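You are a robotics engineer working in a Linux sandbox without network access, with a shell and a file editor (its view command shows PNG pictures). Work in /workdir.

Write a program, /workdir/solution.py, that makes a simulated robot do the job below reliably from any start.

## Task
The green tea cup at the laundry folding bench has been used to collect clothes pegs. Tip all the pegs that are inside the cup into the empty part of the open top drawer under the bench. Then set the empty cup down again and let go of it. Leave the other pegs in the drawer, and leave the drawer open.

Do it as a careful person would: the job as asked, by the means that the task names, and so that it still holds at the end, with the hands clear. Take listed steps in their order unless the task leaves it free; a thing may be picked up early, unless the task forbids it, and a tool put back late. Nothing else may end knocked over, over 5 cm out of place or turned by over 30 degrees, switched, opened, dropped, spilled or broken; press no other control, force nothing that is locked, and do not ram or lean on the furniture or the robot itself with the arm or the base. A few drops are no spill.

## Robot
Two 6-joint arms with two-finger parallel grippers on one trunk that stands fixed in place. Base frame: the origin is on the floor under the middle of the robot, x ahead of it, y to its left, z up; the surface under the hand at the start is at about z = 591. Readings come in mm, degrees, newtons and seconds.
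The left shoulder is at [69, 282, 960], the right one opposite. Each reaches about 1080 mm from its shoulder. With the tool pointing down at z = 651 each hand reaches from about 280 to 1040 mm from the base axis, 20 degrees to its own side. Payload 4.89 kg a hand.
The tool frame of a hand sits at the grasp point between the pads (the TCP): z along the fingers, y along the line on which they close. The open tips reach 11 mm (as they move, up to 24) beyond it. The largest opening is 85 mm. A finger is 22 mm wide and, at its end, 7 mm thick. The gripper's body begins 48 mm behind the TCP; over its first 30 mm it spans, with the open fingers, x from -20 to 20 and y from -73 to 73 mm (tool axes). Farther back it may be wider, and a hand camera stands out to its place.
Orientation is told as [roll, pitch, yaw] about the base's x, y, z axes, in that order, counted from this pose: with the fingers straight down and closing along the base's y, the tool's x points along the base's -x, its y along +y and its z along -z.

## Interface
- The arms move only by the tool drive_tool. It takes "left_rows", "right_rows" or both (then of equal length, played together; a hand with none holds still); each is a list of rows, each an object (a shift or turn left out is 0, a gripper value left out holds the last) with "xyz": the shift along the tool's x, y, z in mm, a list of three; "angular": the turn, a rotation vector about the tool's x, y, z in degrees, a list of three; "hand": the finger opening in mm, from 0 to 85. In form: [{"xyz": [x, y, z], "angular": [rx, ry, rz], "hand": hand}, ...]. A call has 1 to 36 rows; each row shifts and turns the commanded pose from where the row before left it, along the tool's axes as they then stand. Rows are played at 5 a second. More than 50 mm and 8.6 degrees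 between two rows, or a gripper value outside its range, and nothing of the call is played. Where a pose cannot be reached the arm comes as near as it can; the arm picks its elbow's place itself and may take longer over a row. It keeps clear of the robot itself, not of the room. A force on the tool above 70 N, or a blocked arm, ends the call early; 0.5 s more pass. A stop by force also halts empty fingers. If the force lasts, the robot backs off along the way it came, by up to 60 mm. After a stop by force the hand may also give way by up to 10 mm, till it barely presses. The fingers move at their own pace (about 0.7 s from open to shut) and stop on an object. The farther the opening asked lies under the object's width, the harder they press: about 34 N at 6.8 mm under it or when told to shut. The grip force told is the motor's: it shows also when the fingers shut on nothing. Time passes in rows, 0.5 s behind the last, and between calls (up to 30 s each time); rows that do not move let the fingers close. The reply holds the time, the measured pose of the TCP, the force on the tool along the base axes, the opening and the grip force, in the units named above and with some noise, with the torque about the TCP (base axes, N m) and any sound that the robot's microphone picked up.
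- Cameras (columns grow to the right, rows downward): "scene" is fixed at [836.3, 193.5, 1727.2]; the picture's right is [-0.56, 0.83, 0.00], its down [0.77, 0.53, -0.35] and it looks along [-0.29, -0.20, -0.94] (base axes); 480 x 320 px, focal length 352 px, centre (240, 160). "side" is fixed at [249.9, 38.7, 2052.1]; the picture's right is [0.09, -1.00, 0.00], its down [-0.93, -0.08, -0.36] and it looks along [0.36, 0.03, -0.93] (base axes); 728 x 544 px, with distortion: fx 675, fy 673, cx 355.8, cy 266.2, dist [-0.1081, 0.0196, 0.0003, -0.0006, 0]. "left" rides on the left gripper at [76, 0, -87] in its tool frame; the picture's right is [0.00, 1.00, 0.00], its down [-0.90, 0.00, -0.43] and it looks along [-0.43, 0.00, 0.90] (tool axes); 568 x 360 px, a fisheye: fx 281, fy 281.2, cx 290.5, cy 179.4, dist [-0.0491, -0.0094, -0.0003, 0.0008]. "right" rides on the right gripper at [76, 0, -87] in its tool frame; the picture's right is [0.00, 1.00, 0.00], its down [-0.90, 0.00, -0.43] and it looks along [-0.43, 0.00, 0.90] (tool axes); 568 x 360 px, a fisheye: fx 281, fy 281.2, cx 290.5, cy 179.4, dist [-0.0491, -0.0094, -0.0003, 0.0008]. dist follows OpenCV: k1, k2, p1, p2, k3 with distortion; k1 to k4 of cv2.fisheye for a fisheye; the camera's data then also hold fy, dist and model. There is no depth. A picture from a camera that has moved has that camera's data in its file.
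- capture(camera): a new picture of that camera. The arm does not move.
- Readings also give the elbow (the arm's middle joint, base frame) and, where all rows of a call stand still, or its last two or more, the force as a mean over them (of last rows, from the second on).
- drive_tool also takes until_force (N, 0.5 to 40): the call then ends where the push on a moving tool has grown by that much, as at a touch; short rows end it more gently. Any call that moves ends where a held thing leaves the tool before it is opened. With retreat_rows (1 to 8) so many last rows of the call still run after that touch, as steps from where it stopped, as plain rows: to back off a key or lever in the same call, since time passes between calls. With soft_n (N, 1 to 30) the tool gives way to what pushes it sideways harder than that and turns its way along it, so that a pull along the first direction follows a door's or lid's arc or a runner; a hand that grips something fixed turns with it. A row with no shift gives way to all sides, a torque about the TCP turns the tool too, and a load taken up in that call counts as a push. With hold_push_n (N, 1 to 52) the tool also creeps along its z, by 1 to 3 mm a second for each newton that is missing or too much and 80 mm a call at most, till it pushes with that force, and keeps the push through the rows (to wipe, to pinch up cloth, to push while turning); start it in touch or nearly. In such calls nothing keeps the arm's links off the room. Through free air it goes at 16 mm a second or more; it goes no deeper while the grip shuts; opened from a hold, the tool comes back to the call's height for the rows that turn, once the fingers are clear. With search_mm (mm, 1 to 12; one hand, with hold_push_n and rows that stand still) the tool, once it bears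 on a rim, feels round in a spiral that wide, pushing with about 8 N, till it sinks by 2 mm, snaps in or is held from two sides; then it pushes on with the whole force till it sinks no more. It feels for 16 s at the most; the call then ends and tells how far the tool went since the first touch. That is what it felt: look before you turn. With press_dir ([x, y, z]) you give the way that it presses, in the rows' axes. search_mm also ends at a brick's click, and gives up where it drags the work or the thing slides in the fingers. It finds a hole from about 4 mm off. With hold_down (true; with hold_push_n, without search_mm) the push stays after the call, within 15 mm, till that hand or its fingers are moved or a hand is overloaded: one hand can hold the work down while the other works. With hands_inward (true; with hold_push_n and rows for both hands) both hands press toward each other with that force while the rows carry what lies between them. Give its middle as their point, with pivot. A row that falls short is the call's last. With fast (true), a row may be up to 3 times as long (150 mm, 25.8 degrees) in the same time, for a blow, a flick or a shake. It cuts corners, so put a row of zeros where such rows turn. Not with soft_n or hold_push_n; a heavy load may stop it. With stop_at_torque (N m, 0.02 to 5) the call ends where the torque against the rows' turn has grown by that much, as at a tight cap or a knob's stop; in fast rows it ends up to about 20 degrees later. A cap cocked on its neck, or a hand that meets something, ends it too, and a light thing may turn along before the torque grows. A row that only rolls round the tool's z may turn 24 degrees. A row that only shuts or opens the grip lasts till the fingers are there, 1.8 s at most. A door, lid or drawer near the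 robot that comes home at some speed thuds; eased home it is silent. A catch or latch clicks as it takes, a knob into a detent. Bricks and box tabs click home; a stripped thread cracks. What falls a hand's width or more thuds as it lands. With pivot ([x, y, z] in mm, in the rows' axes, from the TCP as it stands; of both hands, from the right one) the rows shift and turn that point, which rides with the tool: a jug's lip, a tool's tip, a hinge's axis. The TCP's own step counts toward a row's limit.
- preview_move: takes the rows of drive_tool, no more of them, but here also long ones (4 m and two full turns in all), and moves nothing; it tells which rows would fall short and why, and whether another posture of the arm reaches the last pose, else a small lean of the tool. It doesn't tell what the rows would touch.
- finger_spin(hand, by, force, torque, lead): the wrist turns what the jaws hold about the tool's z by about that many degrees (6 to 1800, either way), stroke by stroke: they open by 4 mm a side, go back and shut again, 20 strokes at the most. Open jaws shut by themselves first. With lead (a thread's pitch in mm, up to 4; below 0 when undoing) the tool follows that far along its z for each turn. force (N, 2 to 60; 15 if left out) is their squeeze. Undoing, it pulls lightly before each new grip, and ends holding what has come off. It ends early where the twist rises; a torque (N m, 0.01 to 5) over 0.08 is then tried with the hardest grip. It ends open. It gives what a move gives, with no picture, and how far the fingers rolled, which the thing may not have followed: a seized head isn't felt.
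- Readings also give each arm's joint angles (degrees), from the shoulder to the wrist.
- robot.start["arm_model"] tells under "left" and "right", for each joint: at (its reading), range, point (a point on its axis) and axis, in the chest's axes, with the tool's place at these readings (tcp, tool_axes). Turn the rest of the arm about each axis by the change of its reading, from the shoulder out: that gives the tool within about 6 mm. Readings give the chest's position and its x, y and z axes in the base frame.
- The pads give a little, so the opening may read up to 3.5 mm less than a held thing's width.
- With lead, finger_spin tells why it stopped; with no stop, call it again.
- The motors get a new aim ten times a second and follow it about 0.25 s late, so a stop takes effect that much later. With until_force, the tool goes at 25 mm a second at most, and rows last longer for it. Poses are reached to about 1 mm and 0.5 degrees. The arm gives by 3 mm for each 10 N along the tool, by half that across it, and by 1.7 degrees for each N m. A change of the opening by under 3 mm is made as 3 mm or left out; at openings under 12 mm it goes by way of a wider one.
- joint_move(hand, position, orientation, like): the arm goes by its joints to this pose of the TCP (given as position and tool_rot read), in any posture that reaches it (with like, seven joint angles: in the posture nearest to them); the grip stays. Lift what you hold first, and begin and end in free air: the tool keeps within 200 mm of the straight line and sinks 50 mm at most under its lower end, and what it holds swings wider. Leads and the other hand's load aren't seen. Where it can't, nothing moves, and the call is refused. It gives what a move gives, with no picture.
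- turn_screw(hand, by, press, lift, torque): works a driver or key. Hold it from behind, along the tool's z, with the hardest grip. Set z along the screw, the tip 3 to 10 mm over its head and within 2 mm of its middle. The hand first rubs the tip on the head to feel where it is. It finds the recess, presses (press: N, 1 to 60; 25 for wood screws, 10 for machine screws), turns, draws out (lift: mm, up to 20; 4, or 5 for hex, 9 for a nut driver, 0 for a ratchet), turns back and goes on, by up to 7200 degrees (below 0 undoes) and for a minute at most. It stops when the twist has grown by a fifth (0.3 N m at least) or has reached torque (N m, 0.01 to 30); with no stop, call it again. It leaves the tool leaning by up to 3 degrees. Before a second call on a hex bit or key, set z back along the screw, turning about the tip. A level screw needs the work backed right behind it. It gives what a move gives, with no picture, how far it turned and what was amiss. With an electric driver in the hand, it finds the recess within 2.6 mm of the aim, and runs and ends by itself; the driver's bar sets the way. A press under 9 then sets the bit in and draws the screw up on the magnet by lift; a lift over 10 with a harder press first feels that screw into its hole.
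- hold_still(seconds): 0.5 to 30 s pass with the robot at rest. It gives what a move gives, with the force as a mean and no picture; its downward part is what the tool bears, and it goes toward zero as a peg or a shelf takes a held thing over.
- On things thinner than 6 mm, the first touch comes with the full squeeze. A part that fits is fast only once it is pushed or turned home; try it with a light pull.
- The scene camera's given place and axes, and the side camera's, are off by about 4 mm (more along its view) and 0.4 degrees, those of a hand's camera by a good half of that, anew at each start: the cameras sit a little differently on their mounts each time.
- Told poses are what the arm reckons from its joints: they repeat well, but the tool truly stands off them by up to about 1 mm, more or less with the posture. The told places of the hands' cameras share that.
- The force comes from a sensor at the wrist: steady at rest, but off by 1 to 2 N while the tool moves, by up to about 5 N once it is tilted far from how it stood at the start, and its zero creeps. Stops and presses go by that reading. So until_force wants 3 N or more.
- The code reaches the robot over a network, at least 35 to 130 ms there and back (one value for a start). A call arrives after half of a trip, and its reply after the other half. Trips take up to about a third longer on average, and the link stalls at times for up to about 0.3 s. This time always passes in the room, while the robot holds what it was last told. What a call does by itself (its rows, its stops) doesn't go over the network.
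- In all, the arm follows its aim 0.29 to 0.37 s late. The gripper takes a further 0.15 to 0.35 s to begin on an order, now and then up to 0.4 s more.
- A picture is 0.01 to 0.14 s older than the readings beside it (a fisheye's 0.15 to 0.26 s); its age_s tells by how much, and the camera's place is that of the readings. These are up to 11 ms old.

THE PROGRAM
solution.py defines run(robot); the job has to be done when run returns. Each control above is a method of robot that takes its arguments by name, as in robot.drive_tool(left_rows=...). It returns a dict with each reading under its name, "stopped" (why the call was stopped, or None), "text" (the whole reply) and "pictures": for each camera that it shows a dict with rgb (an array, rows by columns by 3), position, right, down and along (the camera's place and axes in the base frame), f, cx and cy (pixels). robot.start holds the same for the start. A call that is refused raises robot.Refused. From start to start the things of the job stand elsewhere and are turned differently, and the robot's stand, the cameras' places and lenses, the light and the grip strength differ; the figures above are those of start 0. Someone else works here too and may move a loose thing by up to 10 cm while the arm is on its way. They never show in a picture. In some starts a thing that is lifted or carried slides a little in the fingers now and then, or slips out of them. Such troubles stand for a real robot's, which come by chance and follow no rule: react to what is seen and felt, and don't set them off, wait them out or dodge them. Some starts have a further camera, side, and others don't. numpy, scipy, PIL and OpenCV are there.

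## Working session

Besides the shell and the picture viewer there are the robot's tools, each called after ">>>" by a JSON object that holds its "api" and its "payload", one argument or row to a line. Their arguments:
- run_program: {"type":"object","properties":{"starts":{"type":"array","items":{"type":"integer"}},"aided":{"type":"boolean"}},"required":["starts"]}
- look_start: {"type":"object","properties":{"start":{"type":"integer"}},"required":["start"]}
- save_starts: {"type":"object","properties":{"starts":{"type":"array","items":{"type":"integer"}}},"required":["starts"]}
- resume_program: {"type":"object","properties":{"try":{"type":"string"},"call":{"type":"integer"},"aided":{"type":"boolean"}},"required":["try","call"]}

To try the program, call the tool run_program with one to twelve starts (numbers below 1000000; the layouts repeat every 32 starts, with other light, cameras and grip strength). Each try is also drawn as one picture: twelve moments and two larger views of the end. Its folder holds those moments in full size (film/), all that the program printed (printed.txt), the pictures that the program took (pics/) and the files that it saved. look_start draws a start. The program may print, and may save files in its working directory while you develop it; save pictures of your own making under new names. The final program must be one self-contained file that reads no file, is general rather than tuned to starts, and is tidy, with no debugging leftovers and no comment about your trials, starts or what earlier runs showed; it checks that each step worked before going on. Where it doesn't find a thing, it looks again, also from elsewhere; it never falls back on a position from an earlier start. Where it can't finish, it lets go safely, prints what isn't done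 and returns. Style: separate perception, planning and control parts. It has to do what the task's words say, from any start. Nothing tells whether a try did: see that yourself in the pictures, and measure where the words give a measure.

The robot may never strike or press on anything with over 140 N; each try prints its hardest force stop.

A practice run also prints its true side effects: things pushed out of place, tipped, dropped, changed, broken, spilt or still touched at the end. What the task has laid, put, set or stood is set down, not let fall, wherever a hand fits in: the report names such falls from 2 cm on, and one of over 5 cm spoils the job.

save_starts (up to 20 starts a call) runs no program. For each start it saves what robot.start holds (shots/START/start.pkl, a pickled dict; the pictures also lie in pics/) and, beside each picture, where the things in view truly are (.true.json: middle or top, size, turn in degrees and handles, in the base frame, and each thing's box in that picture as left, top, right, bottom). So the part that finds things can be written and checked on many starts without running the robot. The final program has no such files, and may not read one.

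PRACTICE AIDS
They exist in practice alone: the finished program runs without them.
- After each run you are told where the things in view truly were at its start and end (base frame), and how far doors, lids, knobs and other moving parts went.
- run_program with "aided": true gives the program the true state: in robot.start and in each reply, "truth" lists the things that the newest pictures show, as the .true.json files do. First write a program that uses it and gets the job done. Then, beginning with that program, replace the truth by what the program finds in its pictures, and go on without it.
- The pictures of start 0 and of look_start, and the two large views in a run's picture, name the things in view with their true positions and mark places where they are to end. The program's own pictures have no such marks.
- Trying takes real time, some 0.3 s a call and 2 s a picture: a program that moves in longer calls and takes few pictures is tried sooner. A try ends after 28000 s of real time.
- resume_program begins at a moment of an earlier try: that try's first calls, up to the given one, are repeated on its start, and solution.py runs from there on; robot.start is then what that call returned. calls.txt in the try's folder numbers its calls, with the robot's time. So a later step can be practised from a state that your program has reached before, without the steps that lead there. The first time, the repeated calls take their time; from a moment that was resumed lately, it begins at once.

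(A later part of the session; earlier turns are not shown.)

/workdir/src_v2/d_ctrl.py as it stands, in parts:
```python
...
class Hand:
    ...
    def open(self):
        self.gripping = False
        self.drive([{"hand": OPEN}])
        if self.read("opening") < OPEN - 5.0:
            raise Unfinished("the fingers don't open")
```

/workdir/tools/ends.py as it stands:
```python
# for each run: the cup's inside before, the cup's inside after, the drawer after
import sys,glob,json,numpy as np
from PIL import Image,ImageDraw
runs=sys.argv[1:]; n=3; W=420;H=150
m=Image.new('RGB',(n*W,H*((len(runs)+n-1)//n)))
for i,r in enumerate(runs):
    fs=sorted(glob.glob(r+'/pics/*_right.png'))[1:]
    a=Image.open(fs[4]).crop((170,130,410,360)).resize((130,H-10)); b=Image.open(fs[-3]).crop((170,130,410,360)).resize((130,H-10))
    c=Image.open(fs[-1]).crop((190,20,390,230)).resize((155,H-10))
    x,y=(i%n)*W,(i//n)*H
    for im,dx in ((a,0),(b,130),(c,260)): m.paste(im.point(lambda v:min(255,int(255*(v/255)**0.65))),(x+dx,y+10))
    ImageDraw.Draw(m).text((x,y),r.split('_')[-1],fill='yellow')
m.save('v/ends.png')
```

>>> {"api": "run_program", "payload": {
  "starts": [400,401,402,403,404,405,406,407,408,409,410,411]
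}}

```text
start 400: the program ran to its end; ended at 99 s after 44 calls; force stops 0; side effects: none; picture: runs/018_start400/film.png
truly, at the start (base frame, mm): tea cup middle [945.0, -62.0, 911.0], turned -51.0 degrees; laundry chest top drawer middle [570.0, -10.0, 644.0], slid to 300.0 (shut 0.0, open 420.0); hand towel middle [764.0, 268.0, 853.0], its own corners [[740.0, 526.0, 854.0], [518.0, 322.0, 853.0], [787.0, 22.0, 854.0], [1009.0, 225.0, 854.0]], 100% lying open
truly, at the end (base frame, mm): tea cup middle [945.0, -59.0, 911.0], turned -54.0 degrees; laundry chest top drawer middle [570.0, -10.0, 644.0], slid to 300.0 (shut 0.0, open 420.0); hand towel middle [764.0, 268.0, 853.0], its own corners [[740.0, 526.0, 854.0], [518.0, 322.0, 853.0], [787.0, 22.0, 854.0], [1009.0, 225.0, 854.0]], 100% lying open; clothes peg jaw middle [683.0, -164.0, 605.0], turned to 5.4 degrees (shut 0.0, open 17.0)
truly, parts that move: laundry chest top drawer slides from 0 (shut) to 420 (open) mm: 300 at the start, 300 to 300 on the way, 300 at the end; clothes peg jaw turns from 0 (shut) to 17 (open) degrees: 5.6 at the start, 5.4 to 5.6 on the way, 5.4 at the end; clothes peg jaw turns from 0 (shut) to 17 (open) degrees: 5.7 at the start, 5.5 to 5.7 on the way, 5.5 at the end; clothes peg jaw turns from 0 (shut) to 17 (open) degrees: 5.6 at the start, 5.6 to 5.6 on the way, 5.6 at the end; clothes peg jaw turns from 0 (shut) to 17 (open) degrees: 5.7 at the start, 5.7 to 5.7 on the way, 5.7 at the end; clothes peg jaw turns from 0 (shut) to 17 (open) degrees: 5.6 at the start, 5.6 to 5.6 on the way, 5.6 at the end; clothes peg jaw turns from 0 (shut) to 17 (open) degrees: 5.7 at the start, 5.7 to 5.7 on the way, 5.7 at the end; clothes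 peg jaw turns from 0 (shut) to 17 (open) degrees: 5.6 at the start, 5.6 to 5.6 on the way, 5.6 at the end
Done: the pegs are in the drawer and the empty cup stands on the bench.

start 401: the program ran to its end; ended at 77 s after 29 calls; force stops 0; side effects: none; picture: runs/018_start401/film.png
truly, at the start (base frame, mm): tea cup middle [597.0, -618.0, 911.0], turned -81.0 degrees; laundry chest top drawer middle [396.0, -310.0, 644.0], slid to 300.0 (shut 0.0, open 420.0); clothes peg middle [588.0, -610.0, 908.0], turned -66.0 degrees; clothes peg middle [586.0, -606.0, 907.0], turned -66.0 degrees; clothes peg jaw middle [590.0, -613.0, 910.0], turned to 5.9 degrees (shut 0.0, open 17.0); clothes peg jaw middle [592.0, -618.0, 911.0], turned to 5.8 degrees (shut 0.0, open 17.0)
truly, at the end (base frame, mm): tea cup middle [597.0, -618.0, 911.0], turned -82.0 degrees; laundry chest top drawer middle [396.0, -310.0, 644.0], slid to 300.0 (shut 0.0, open 420.0); clothes peg middle [382.0, -503.0, 596.0], turned -81.0 degrees; clothes peg middle [382.0, -502.0, 593.0], turned -81.0 degrees; clothes peg jaw middle [382.0, -503.0, 605.0], turned to 5.5 degrees (shut 0.0, open 17.0); clothes peg jaw middle [382.0, -502.0, 602.0], turned to 5.7 degrees (shut 0.0, open 17.0)
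truly, parts that move: laundry chest top drawer slides from 0 (shut) to 420 (open) mm: 300 at the start, 300 to 300 on the way, 300 at the end; clothes peg jaw turns from 0 (shut) to 17 (open) degrees: 5.9 at the start, 5.9 to 5.9 on the way, 5.9 at the end; clothes peg jaw turns from 0 (shut) to 17 (open) degrees: 5.8 at the start, 5.8 to 5.8 on the way, 5.8 at the end; clothes peg jaw turns from 0 (shut) to 17 (open) degrees: 5.9 at the start, 5.9 to 5.9 on the way, 5.9 at the end; clothes peg jaw turns from 0 (shut) to 17 (open) degrees: 5.8 at the start, 5.8 to 5.8 on the way, 5.8 at the end; clothes peg jaw turns from 0 (shut) to 17 (open) degrees: 5.9 at the start, 5.9 to 5.9 on the way, 5.9 at the end; clothes peg jaw turns from 0 (shut) to 17 (open) degrees: 5.7 at the start, 5.7 to 5.7 on the way, 5.7 at the end; clothes peg jaw turns from 0 (shut) to 17 (open) degrees: 5.5 at the start, 5.5 to 5.5 on the way, 5.5 at the end
Done: the pegs are in the drawer and the empty cup stands on the bench.

start 402: the program ran to its end; ended at 74 s after 29 calls; force stops 0; side effects: none; picture: runs/018_start402/film.png
truly, at the start (base frame, mm): tea cup middle [918.0, -31.0, 911.0], turned -94.0 degrees; laundry chest top drawer middle [535.0, 25.0, 644.0], slid to 300.0 (shut 0.0, open 420.0); hand towel middle [729.0, 303.0, 853.0], its own corners [[705.0, 561.0, 854.0], [483.0, 358.0, 853.0], [751.0, 57.0, 854.0], [974.0, 261.0, 854.0]], 100% lying open
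truly, at the end (base frame, mm): tea cup middle [920.0, -31.0, 911.0], turned -91.0 degrees; laundry chest top drawer middle [535.0, 25.0, 644.0], slid to 300.0 (shut 0.0, open 420.0); clothes peg middle [658.0, -112.0, 596.0], turned -121.0 degrees; clothes peg middle [661.0, -108.0, 596.0], turned -125.0 degrees; hand towel middle [729.0, 303.0, 853.0], its own corners [[705.0, 561.0, 854.0], [483.0, 358.0, 853.0], [751.0, 57.0, 854.0], [974.0, 261.0, 854.0]], 100% lying open
truly, parts that move: laundry chest top drawer slides from 0 (shut) to 420 (open) mm: 300 at the start, 300 to 300 on the way, 300 at the end; clothes peg jaw turns from 0 (shut) to 17 (open) degrees: 5.6 at the start, 5.5 to 5.6 on the way, 5.5 at the end; clothes peg jaw turns from 0 (shut) to 17 (open) degrees: 5.7 at the start, 5.7 to 5.7 on the way, 5.7 at the end; clothes peg jaw turns from 0 (shut) to 17 (open) degrees: 5.6 at the start, 5.6 to 5.6 on the way, 5.6 at the end; clothes peg jaw turns from 0 (shut) to 17 (open) degrees: 5.6 at the start, 5.6 to 5.6 on the way, 5.6 at the end; clothes peg jaw turns from 0 (shut) to 17 (open) degrees: 5.7 at the start, 5.7 to 5.7 on the way, 5.7 at the end; clothes peg jaw turns from 0 (shut) to 17 (open) degrees: 5.6 at the start, 5.6 to 5.6 on the way, 5.6 at the end; clothes peg jaw turns from 0 (shut) to 17 (open) degrees: 5.7 at the start, 5.7 to 5.7 on the way, 5.7 at the end
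Done: the pegs are in the drawer and the empty cup stands on the bench.

start 403: the program ran to its end; ended at 76 s after 29 calls; force stops 0; side effects: none; picture: runs/018_start403/film.png
truly, at the start (base frame, mm): tea cup middle [957.0, -66.0, 911.0], turned -116.0 degrees; laundry chest top drawer middle [605.0, 25.0, 644.0], slid to 300.0 (shut 0.0, open 420.0); clothes peg middle [954.0, -56.0, 909.0], turned -98.0 degrees; clothes peg middle [954.0, -51.0, 907.0], turned -98.0 degrees
truly, at the end (base frame, mm): tea cup middle [962.0, -69.0, 911.0], turned -132.0 degrees; laundry chest top drawer middle [605.0, 25.0, 644.0], slid to 300.0 (shut 0.0, open 420.0); clothes peg middle [698.0, -81.0, 621.0], turned -169.0 degrees; clothes peg middle [703.0, -80.0, 621.0], turned -169.0 degrees; clothes peg jaw middle [689.0, -82.0, 622.0], turned to 5.9 degrees (shut 0.0, open 17.0); clothes peg jaw middle [694.0, -82.0, 621.0], turned to 6.1 degrees (shut 0.0, open 17.0)
truly, parts that move: laundry chest top drawer slides from 0 (shut) to 420 (open) mm: 300 at the start, 300 to 300 on the way, 300 at the end; clothes peg jaw turns from 0 (shut) to 17 (open) degrees: 5.6 at the start, 5.6 to 5.6 on the way, 5.6 at the end; clothes peg jaw turns from 0 (shut) to 17 (open) degrees: 5.7 at the start, 5.7 to 5.7 on the way, 5.7 at the end; clothes peg jaw turns from 0 (shut) to 17 (open) degrees: 5.7 at the start, 5.7 to 5.7 on the way, 5.7 at the end; clothes peg jaw turns from 0 (shut) to 17 (open) degrees: 5.6 at the start, 5.6 to 5.6 on the way, 5.6 at the end; clothes peg jaw turns from 0 (shut) to 17 (open) degrees: 5.7 at the start, 5.7 to 5.7 on the way, 5.7 at the end; clothes peg jaw turns from 0 (shut) to 17 (open) degrees: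 5.6 at the start, 5.6 to 5.6 on the way, 5.6 at the end; clothes peg jaw turns from 0 (shut) to 17 (open) degrees: 5.8 at the start, 5.8 to 5.9 on the way, 5.9 at the end
Done: the pegs are in the drawer and the empty cup stands on the bench.

start 404: the program ran to its end; ended at 77 s after 30 calls; force stops 0; side effects: none; picture: runs/018_start404/film.png
truly, at the start (base frame, mm): tea cup middle [1006.0, -4.0, 911.0], turned -69.0 degrees; laundry chest top drawer middle [605.0, 25.0, 644.0], slid to 300.0 (shut 0.0, open 420.0); clothes peg middle [1003.0, -13.0, 908.0], turned -20.0 degrees; clothes peg middle [998.0, -10.0, 908.0], turned -22.0 degrees; hand towel middle [800.0, 303.0, 853.0], its own corners [[776.0, 561.0, 854.0], [553.0, 358.0, 853.0], [822.0, 57.0, 854.0], [1044.0, 261.0, 854.0]], 100% lying open
truly, at the end (base frame, mm): tea cup middle [1006.0, -4.0, 911.0], turned -71.0 degrees; laundry chest top drawer middle [605.0, 25.0, 644.0], slid to 300.0 (shut 0.0, open 420.0); clothes peg middle [753.0, -111.0, 596.0], turned -131.0 degrees; clothes peg middle [757.0, -107.0, 596.0], turned -135.0 degrees; hand towel middle [800.0, 303.0, 853.0], its own corners [[776.0, 561.0, 854.0], [553.0, 358.0, 853.0], [822.0, 57.0, 854.0], [1044.0, 261.0, 854.0]], 100% lying open
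truly, parts that move: laundry chest top drawer slides from 0 (shut) to 420 (open) mm: 300 at the start, 300 to 300 on the way, 300 at the end; clothes peg jaw turns from 0 (shut) to 17 (open) degrees: 5.7 at the start, 5.7 to 5.7 on the way, 5.7 at the end; clothes peg jaw turns from 0 (shut) to 17 (open) degrees: 5.6 at the start, 5.6 to 5.6 on the way, 5.6 at the end; clothes peg jaw turns from 0 (shut) to 17 (open) degrees: 5.7 at the start, 5.7 to 5.7 on the way, 5.7 at the end; clothes peg jaw turns from 0 (shut) to 17 (open) degrees: 5.6 at the start, 5.6 to 5.6 on the way, 5.6 at the end; clothes peg jaw turns from 0 (shut) to 17 (open) degrees: 5.7 at the start, 5.7 to 5.7 on the way, 5.7 at the end; clothes peg jaw turns from 0 (shut) to 17 (open) degrees: 5.6 at the start, 5.6 to 5.6 on the way, 5.6 at the end; clothes peg jaw turns from 0 (shut) to 17 (open) degrees: 5.7 at the start, 5.7 to 5.7 on the way, 5.7 at the end
Done: the pegs are in the drawer and the empty cup stands on the bench.

start 405: the program ran to its end; ended at 74 s after 29 calls; force stops 0; side effects: none; picture: runs/018_start405/film.png
truly, at the start (base frame, mm): tea cup middle [891.0, -66.0, 911.0], turned 89.0 degrees; laundry chest top drawer middle [535.0, 25.0, 644.0], slid to 300.0 (shut 0.0, open 420.0); clothes peg middle [902.0, -70.0, 908.0], turned 140.0 degrees; clothes peg middle [906.0, -74.0, 908.0], turned 140.0 degrees; hand towel middle [729.0, 303.0, 853.0], its own corners [[705.0, 561.0, 854.0], [483.0, 358.0, 853.0], [751.0, 57.0, 854.0], [974.0, 261.0, 854.0]], 100% lying open; clothes peg jaw middle [895.0, -64.0, 908.0], turned to 5.6 degrees (shut 0.0, open 17.0); clothes peg jaw middle [899.0, -68.0, 908.0], turned to 5.7 degrees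 (shut 0.0, open 17.0)
truly, at the end (base frame, mm): tea cup middle [892.0, -66.0, 911.0], turned 86.0 degrees; laundry chest top drawer middle [535.0, 25.0, 644.0], slid to 300.0 (shut 0.0, open 420.0); clothes peg middle [618.0, -84.0, 596.0], turned 150.0 degrees; clothes peg middle [618.0, -84.0, 593.0], turned 149.0 degrees; hand towel middle [729.0, 303.0, 853.0], its own corners [[705.0, 561.0, 854.0], [483.0, 358.0, 853.0], [751.0, 57.0, 854.0], [974.0, 261.0, 854.0]], 100% lying open; clothes peg jaw middle [618.0, -83.0, 605.0], turned to 5.5 degrees (shut 0.0, open 17.0); clothes peg jaw middle [618.0, -84.0, 602.0], turned to 5.7 degrees (shut 0.0, open 17.0)
truly, parts that move: laundry chest top drawer slides from 0 (shut) to 420 (open) mm: 300 at the start, 300 to 300 on the way, 300 at the end; clothes peg jaw turns from 0 (shut) to 17 (open) degrees: 5.6 at the start, 5.6 to 5.6 on the way, 5.6 at the end; clothes peg jaw turns from 0 (shut) to 17 (open) degrees: 5.7 at the start, 5.7 to 5.7 on the way, 5.7 at the end; clothes peg jaw turns from 0 (shut) to 17 (open) degrees: 5.6 at the start, 5.6 to 5.6 on the way, 5.6 at the end; clothes peg jaw turns from 0 (shut) to 17 (open) degrees: 5.7 at the start, 5.7 to 5.7 on the way, 5.7 at the end; clothes peg jaw turns from 0 (shut) to 17 (open) degrees: 5.6 at the start, 5.6 to 5.6 on the way, 5.6 at the end; clothes peg jaw turns from 0 (shut) to 17 (open) degrees: 5.7 at the start, 5.7 to 5.7 on the way, 5.7 at the end; clothes peg jaw turns from 0 (shut) to 17 (open) degrees: 5.5 at the start, 5.5 to 5.5 on the way, 5.5 at the end
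Done: the pegs are in the drawer and the empty cup stands on the bench.

start 406: the program ran to its end; ended at 72 s after 29 calls; force stops 0; side effects: none; picture: runs/018_start406/film.png
truly, at the start (base frame, mm): tea cup middle [967.0, -54.0, 911.0], turned -11.0 degrees; laundry chest top drawer middle [535.0, -45.0, 644.0], slid to 300.0 (shut 0.0, open 420.0); clothes peg middle [977.0, -56.0, 908.0], turned 71.0 degrees; clothes peg middle [975.0, -61.0, 908.0], turned 71.0 degrees; hand towel middle [729.0, 233.0, 853.0], its own corners [[705.0, 490.0, 854.0], [483.0, 287.0, 853.0], [751.0, -14.0, 854.0], [974.0, 190.0, 854.0]], 100% lying open
truly, at the end (base frame, mm): tea cup middle [967.0, -56.0, 911.0], turned -13.0 degrees; laundry chest top drawer middle [535.0, -45.0, 644.0], slid to 300.0 (shut 0.0, open 420.0); clothes peg middle [664.0, -133.0, 596.0], turned 108.0 degrees; clothes peg middle [666.0, -138.0, 596.0], turned 112.0 degrees; hand towel middle [729.0, 233.0, 853.0], its own corners [[705.0, 490.0, 854.0], [483.0, 287.0, 853.0], [751.0, -14.0, 854.0], [974.0, 190.0, 854.0]], 100% lying open
truly, parts that move: laundry chest top drawer slides from 0 (shut) to 420 (open) mm: 300 at the start, 300 to 300 on the way, 300 at the end; clothes peg jaw turns from 0 (shut) to 17 (open) degrees: 5.7 at the start, 5.7 to 5.7 on the way, 5.7 at the end; clothes peg jaw turns from 0 (shut) to 17 (open) degrees: 5.6 at the start, 5.6 to 5.6 on the way, 5.6 at the end; iron heat dial turns from 0 (shut) to 270 (open) degrees: 0 at the start, 0 to 0 on the way, 0 at the end; clothes peg jaw turns from 0 (shut) to 17 (open) degrees: 5.7 at the start, 5.7 to 5.7 on the way, 5.7 at the end; clothes peg jaw turns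 from 0 (shut) to 17 (open) degrees: 5.6 at the start, 5.6 to 5.6 on the way, 5.6 at the end; clothes peg jaw turns from 0 (shut) to 17 (open) degrees: 5.7 at the start, 5.7 to 5.7 on the way, 5.7 at the end; clothes peg jaw turns from 0 (shut) to 17 (open) degrees: 5.6 at the start, 5.6 to 5.6 on the way, 5.6 at the end
Done: the pegs are in the drawer and the empty cup stands on the bench.

start 407: the program ran to its end; ended at 78 s after 30 calls; force stops 0; side effects: none; picture: runs/018_start407/film.png
truly, at the start (base frame, mm): tea cup middle [887.0, -120.0, 911.0], turned 49.0 degrees; laundry chest top drawer middle [535.0, -45.0, 644.0], slid to 300.0 (shut 0.0, open 420.0); clothes peg middle [887.0, -131.0, 908.0], turned 61.0 degrees; clothes peg middle [884.0, -136.0, 907.0], turned 61.0 degrees; clothes peg jaw middle [888.0, -128.0, 910.0], turned to 5.7 degrees (shut 0.0, open 17.0); clothes peg jaw middle [891.0, -124.0, 911.0], turned to 5.6 degrees (shut 0.0, open 17.0)
truly, at the end (base frame, mm): tea cup middle [890.0, -121.0, 911.0], turned 50.0 degrees; laundry chest top drawer middle [535.0, -45.0, 644.0], slid to 300.0 (shut 0.0, open 420.0); clothes peg middle [696.0, -177.0, 596.0], turned -3.0 degrees; clothes peg middle [695.0, -177.0, 593.0], turned -3.0 degrees; clothes peg jaw middle [697.0, -177.0, 605.0], turned to 5.3 degrees (shut 0.0, open 17.0)
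truly, parts that move: laundry chest top drawer slides from 0 (shut) to 420 (open) mm: 300 at the start, 300 to 300 on the way, 300 at the end; clothes peg jaw turns from 0 (shut) to 17 (open) degrees: 5.7 at the start, 5.7 to 5.7 on the way, 5.7 at the end; clothes peg jaw turns from 0 (shut) to 17 (open) degrees: 5.6 at the start, 5.6 to 5.6 on the way, 5.6 at the end; clothes peg jaw turns from 0 (shut) to 17 (open) degrees: 5.6 at the start, 5.6 to 5.6 on the way, 5.6 at the end; clothes peg jaw turns from 0 (shut) to 17 (open) degrees: 5.7 at the start, 5.7 to 5.7 on the way, 5.7 at the end; clothes peg jaw turns from 0 (shut) to 17 (open) degrees: 5.5 at the start, 5.5 to 5.5 on the way, 5.5 at the end; clothes peg jaw turns from 0 (shut) to 17 (open) degrees: 5.7 at the start, 5.7 to 5.7 on the way, 5.7 at the end; clothes peg jaw turns from 0 (shut) to 17 (open) degrees: 6 at the start, 6 to 6 on the way, 6 at the end
Done: the pegs are in the drawer and the empty cup stands on the bench.

start 408: the program ran to its end; ended at 74 s after 30 calls; force stops 0; side effects: none; picture: runs/018_start408/film.png
truly, at the start (base frame, mm): tea cup middle [981.0, -47.0, 911.0], turned 163.0 degrees; laundry chest top drawer middle [605.0, 25.0, 644.0], slid to 300.0 (shut 0.0, open 420.0); clothes peg middle [983.0, -42.0, 908.0], turned 168.0 degrees; clothes peg middle [989.0, -43.0, 908.0], turned 168.0 degrees; hand towel middle [800.0, 303.0, 853.0], its own corners [[776.0, 561.0, 854.0], [553.0, 358.0, 853.0], [822.0, 57.0, 854.0], [1044.0, 261.0, 854.0]], 100% lying open
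truly, at the end (base frame, mm): tea cup middle [985.0, -50.0, 911.0], turned 163.0 degrees; laundry chest top drawer middle [605.0, 25.0, 644.0], slid to 300.0 (shut 0.0, open 420.0); clothes peg middle [684.0, -85.0, 596.0], turned 135.0 degrees; clothes peg middle [685.0, -85.0, 593.0], turned 135.0 degrees; hand towel middle [800.0, 303.0, 853.0], its own corners [[776.0, 561.0, 854.0], [553.0, 358.0, 853.0], [822.0, 57.0, 854.0], [1044.0, 261.0, 854.0]], 100% lying open; clothes peg jaw middle [683.0, -84.0, 605.0], turned to 5.5 degrees (shut 0.0, open 17.0); clothes peg jaw middle [684.0, -85.0, 602.0], turned to 5.7 degrees (shut 0.0, open 17.0)
truly, parts that move: laundry chest top drawer slides from 0 (shut) to 420 (open) mm: 300 at the start, 300 to 300 on the way, 300 at the end; clothes peg jaw turns from 0 (shut) to 17 (open) degrees: 5.6 at the start, 5.6 to 5.6 on the way, 5.6 at the end; clothes peg jaw turns from 0 (shut) to 17 (open) degrees: 5.7 at the start, 5.7 to 5.7 on the way, 5.7 at the end; clothes peg jaw turns from 0 (shut) to 17 (open) degrees: 5.7 at the start, 5.7 to 5.7 on the way, 5.7 at the end; clothes peg jaw turns from 0 (shut) to 17 (open) degrees: 5.6 at the start, 5.6 to 5.6 on the way, 5.6 at the end; clothes peg jaw turns from 0 (shut) to 17 (open) degrees: 5.7 at the start, 5.7 to 5.7 on the way, 5.7 at the end; clothes peg jaw turns from 0 (shut) to 17 (open) degrees: 5.6 at the start, 5.6 to 5.6 on the way, 5.6 at the end; clothes peg jaw turns from 0 (shut) to 17 (open) degrees: 5.5 at the start, 5.5 to 5.5 on the way, 5.5 at the end
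Done: the pegs are in the drawer and the empty cup stands on the bench.

start 409: the program ran to its end; ended at 103 s after 44 calls; force stops 0; side effects: none; picture: runs/018_start409/film.png
truly, at the start (base frame, mm): tea cup middle [561.0, -628.0, 911.0], turned -96.0 degrees; laundry chest top drawer middle [346.0, -310.0, 644.0], slid to 300.0 (shut 0.0, open 420.0); clothes peg middle [560.0, -639.0, 908.0], turned -76.0 degrees; clothes peg jaw middle [562.0, -647.0, 908.0], turned to 5.6 degrees (shut 0.0, open 17.0)
truly, at the end (base frame, mm): tea cup middle [562.0, -629.0, 911.0], turned -96.0 degrees; laundry chest top drawer middle [346.0, -310.0, 644.0], slid to 300.0 (shut 0.0, open 420.0); clothes peg jaw middle [371.0, -503.0, 605.0], turned to 5.5 degrees (shut 0.0, open 17.0)
truly, parts that move: laundry chest top drawer slides from 0 (shut) to 420 (open) mm: 300 at the start, 300 to 300 on the way, 300 at the end; clothes peg jaw turns from 0 (shut) to 17 (open) degrees: 5.6 at the start, 5.5 to 5.6 on the way, 5.5 at the end; clothes peg jaw turns from 0 (shut) to 17 (open) degrees: 5.7 at the start, 5.7 to 5.7 on the way, 5.7 at the end; clothes peg jaw turns from 0 (shut) to 17 (open) degrees: 5.6 at the start, 5.6 to 5.6 on the way, 5.6 at the end; clothes peg jaw turns from 0 (shut) to 17 (open) degrees: 5.6 at the start, 5.6 to 5.6 on the way, 5.6 at the end; clothes peg jaw turns from 0 (shut) to 17 (open) degrees: 5.7 at the start, 5.7 to 5.7 on the way, 5.7 at the end; clothes peg jaw turns from 0 (shut) to 17 (open) degrees: 5.6 at the start, 5.6 to 5.6 on the way, 5.6 at the end; clothes peg jaw turns from 0 (shut) to 17 (open) degrees: 5.7 at the start, 5.7 to 5.7 on the way, 5.7 at the end
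Done: the pegs are in the drawer and the empty cup stands on the bench.

start 410: the program ran to its end; ended at 75 s after 30 calls; force stops 0; side effects: none; picture: runs/018_start410/film.png
truly, at the start (base frame, mm): tea cup middle [989.0, -61.0, 911.0], turned 52.0 degrees; laundry chest top drawer middle [535.0, -45.0, 644.0], slid to 300.0 (shut 0.0, open 420.0); clothes peg middle [990.0, -72.0, 909.0], turned 71.0 degrees; clothes peg middle [988.0, -76.0, 907.0], turned 71.0 degrees; hand towel middle [729.0, 233.0, 853.0], its own corners [[705.0, 490.0, 854.0], [483.0, 287.0, 853.0], [751.0, -14.0, 854.0], [974.0, 190.0, 854.0]], 100% lying open
truly, at the end (base frame, mm): tea cup middle [989.0, -61.0, 911.0], turned 46.0 degrees; laundry chest top drawer middle [535.0, -45.0, 644.0], slid to 300.0 (shut 0.0, open 420.0); clothes peg middle [669.0, -128.0, 596.0], turned 119.0 degrees; clothes peg middle [671.0, -133.0, 596.0], turned 122.0 degrees; hand towel middle [729.0, 233.0, 853.0], its own corners [[705.0, 490.0, 854.0], [483.0, 287.0, 853.0], [751.0, -14.0, 854.0], [974.0, 190.0, 854.0]], 100% lying open
truly, parts that move: laundry chest top drawer slides from 0 (shut) to 420 (open) mm: 300 at the start, 300 to 300 on the way, 300 at the end; clothes peg jaw turns from 0 (shut) to 17 (open) degrees: 5.7 at the start, 5.7 to 5.7 on the way, 5.7 at the end; clothes peg jaw turns from 0 (shut) to 17 (open) degrees: 5.6 at the start, 5.6 to 5.6 on the way, 5.6 at the end; iron heat dial turns from 0 (shut) to 270 (open) degrees: 0 at the start, 0 to 0 on the way, 0 at the end; clothes peg jaw turns from 0 (shut) to 17 (open) degrees: 5.6 at the start, 5.6 to 5.6 on the way, 5.6 at the end; clothes peg jaw turns from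 0 (shut) to 17 (open) degrees: 5.6 at the start, 5.6 to 5.6 on the way, 5.6 at the end; clothes peg jaw turns from 0 (shut) to 17 (open) degrees: 5.7 at the start, 5.7 to 5.7 on the way, 5.7 at the end; clothes peg jaw turns from 0 (shut) to 17 (open) degrees: 5.6 at the start, 5.6 to 5.6 on the way, 5.6 at the end
Done: the pegs are in the drawer and the empty cup stands on the bench.

start 411: the program ran to its end; ended at 72 s after 29 calls; force stops 0; side effects: none; picture: runs/018_start411/film.png
truly, at the start (base frame, mm): tea cup middle [985.0, -80.0, 911.0], turned -58.0 degrees; laundry chest top drawer middle [570.0, -10.0, 644.0], slid to 300.0 (shut 0.0, open 420.0); clothes peg middle [971.0, -84.0, 908.0], turned -44.0 degrees; hand towel middle [764.0, 268.0, 853.0], its own corners [[740.0, 526.0, 854.0], [518.0, 322.0, 853.0], [787.0, 22.0, 854.0], [1009.0, 225.0, 854.0]], 100% lying open
truly, at the end (base frame, mm): tea cup middle [984.0, -80.0, 911.0], turned -59.0 degrees; laundry chest top drawer middle [570.0, -10.0, 644.0], slid to 300.0 (shut 0.0, open 420.0); clothes peg middle [652.0, -161.0, 606.0], turned 61.0 degrees; hand towel middle [764.0, 268.0, 853.0], its own corners [[740.0, 526.0, 854.0], [518.0, 322.0, 853.0], [787.0, 22.0, 854.0], [1009.0, 225.0, 854.0]], 100% lying open
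truly, parts that move: laundry chest top drawer slides from 0 (shut) to 420 (open) mm: 300 at the start, 300 to 300 on the way, 300 at the end; clothes peg jaw turns from 0 (shut) to 17 (open) degrees: 5.7 at the start, 5.7 to 5.7 on the way, 5.7 at the end; clothes peg jaw turns from 0 (shut) to 17 (open) degrees: 5.6 at the start, 5.6 to 5.6 on the way, 5.6 at the end; clothes peg jaw turns from 0 (shut) to 17 (open) degrees: 5.7 at the start, 5.7 to 5.7 on the way, 5.7 at the end; clothes peg jaw turns from 0 (shut) to 17 (open) degrees: 5.6 at the start, 5.6 to 5.6 on the way, 5.6 at the end; clothes peg jaw turns from 0 (shut) to 17 (open) degrees: 5.7 at the start, 5.7 to 5.7 on the way, 5.7 at the end; clothes peg jaw turns from 0 (shut) to 17 (open) degrees: 5.6 at the start, 5.6 to 5.6 on the way, 5.6 at the end; clothes peg jaw turns from 0 (shut) to 17 (open) degrees: 6.2 at the start, 6.2 to 6.2 on the way, 6.2 at the end
Done: the pegs are in the drawer and the empty cup stands on the bench.
```

```bash
cd /workdir && python3 tools/ends.py runs/018_* && python3 - <<'EOF'
import glob
from PIL import Image
m=Image.open('/workdir/v/ends.png'); W,H=m.size
out=Image.new('RGB',(W,H+160)); out.paste(m,(0,0))
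for j,r in enumerate(('400','409')):
    fs=sorted(glob.glob(f'/workdir/runs/018_start{r}/pics/*_right.png'))[1:]
    for i,k in enumerate((3,4,5)):
        out.paste(Image.open(fs[k]).crop((110,80,470,360)).resize((205,160)),((3*j+i)*210,H))
out.save('/workdir/v/ends.png')
EOF
```

```text
(no output)
```

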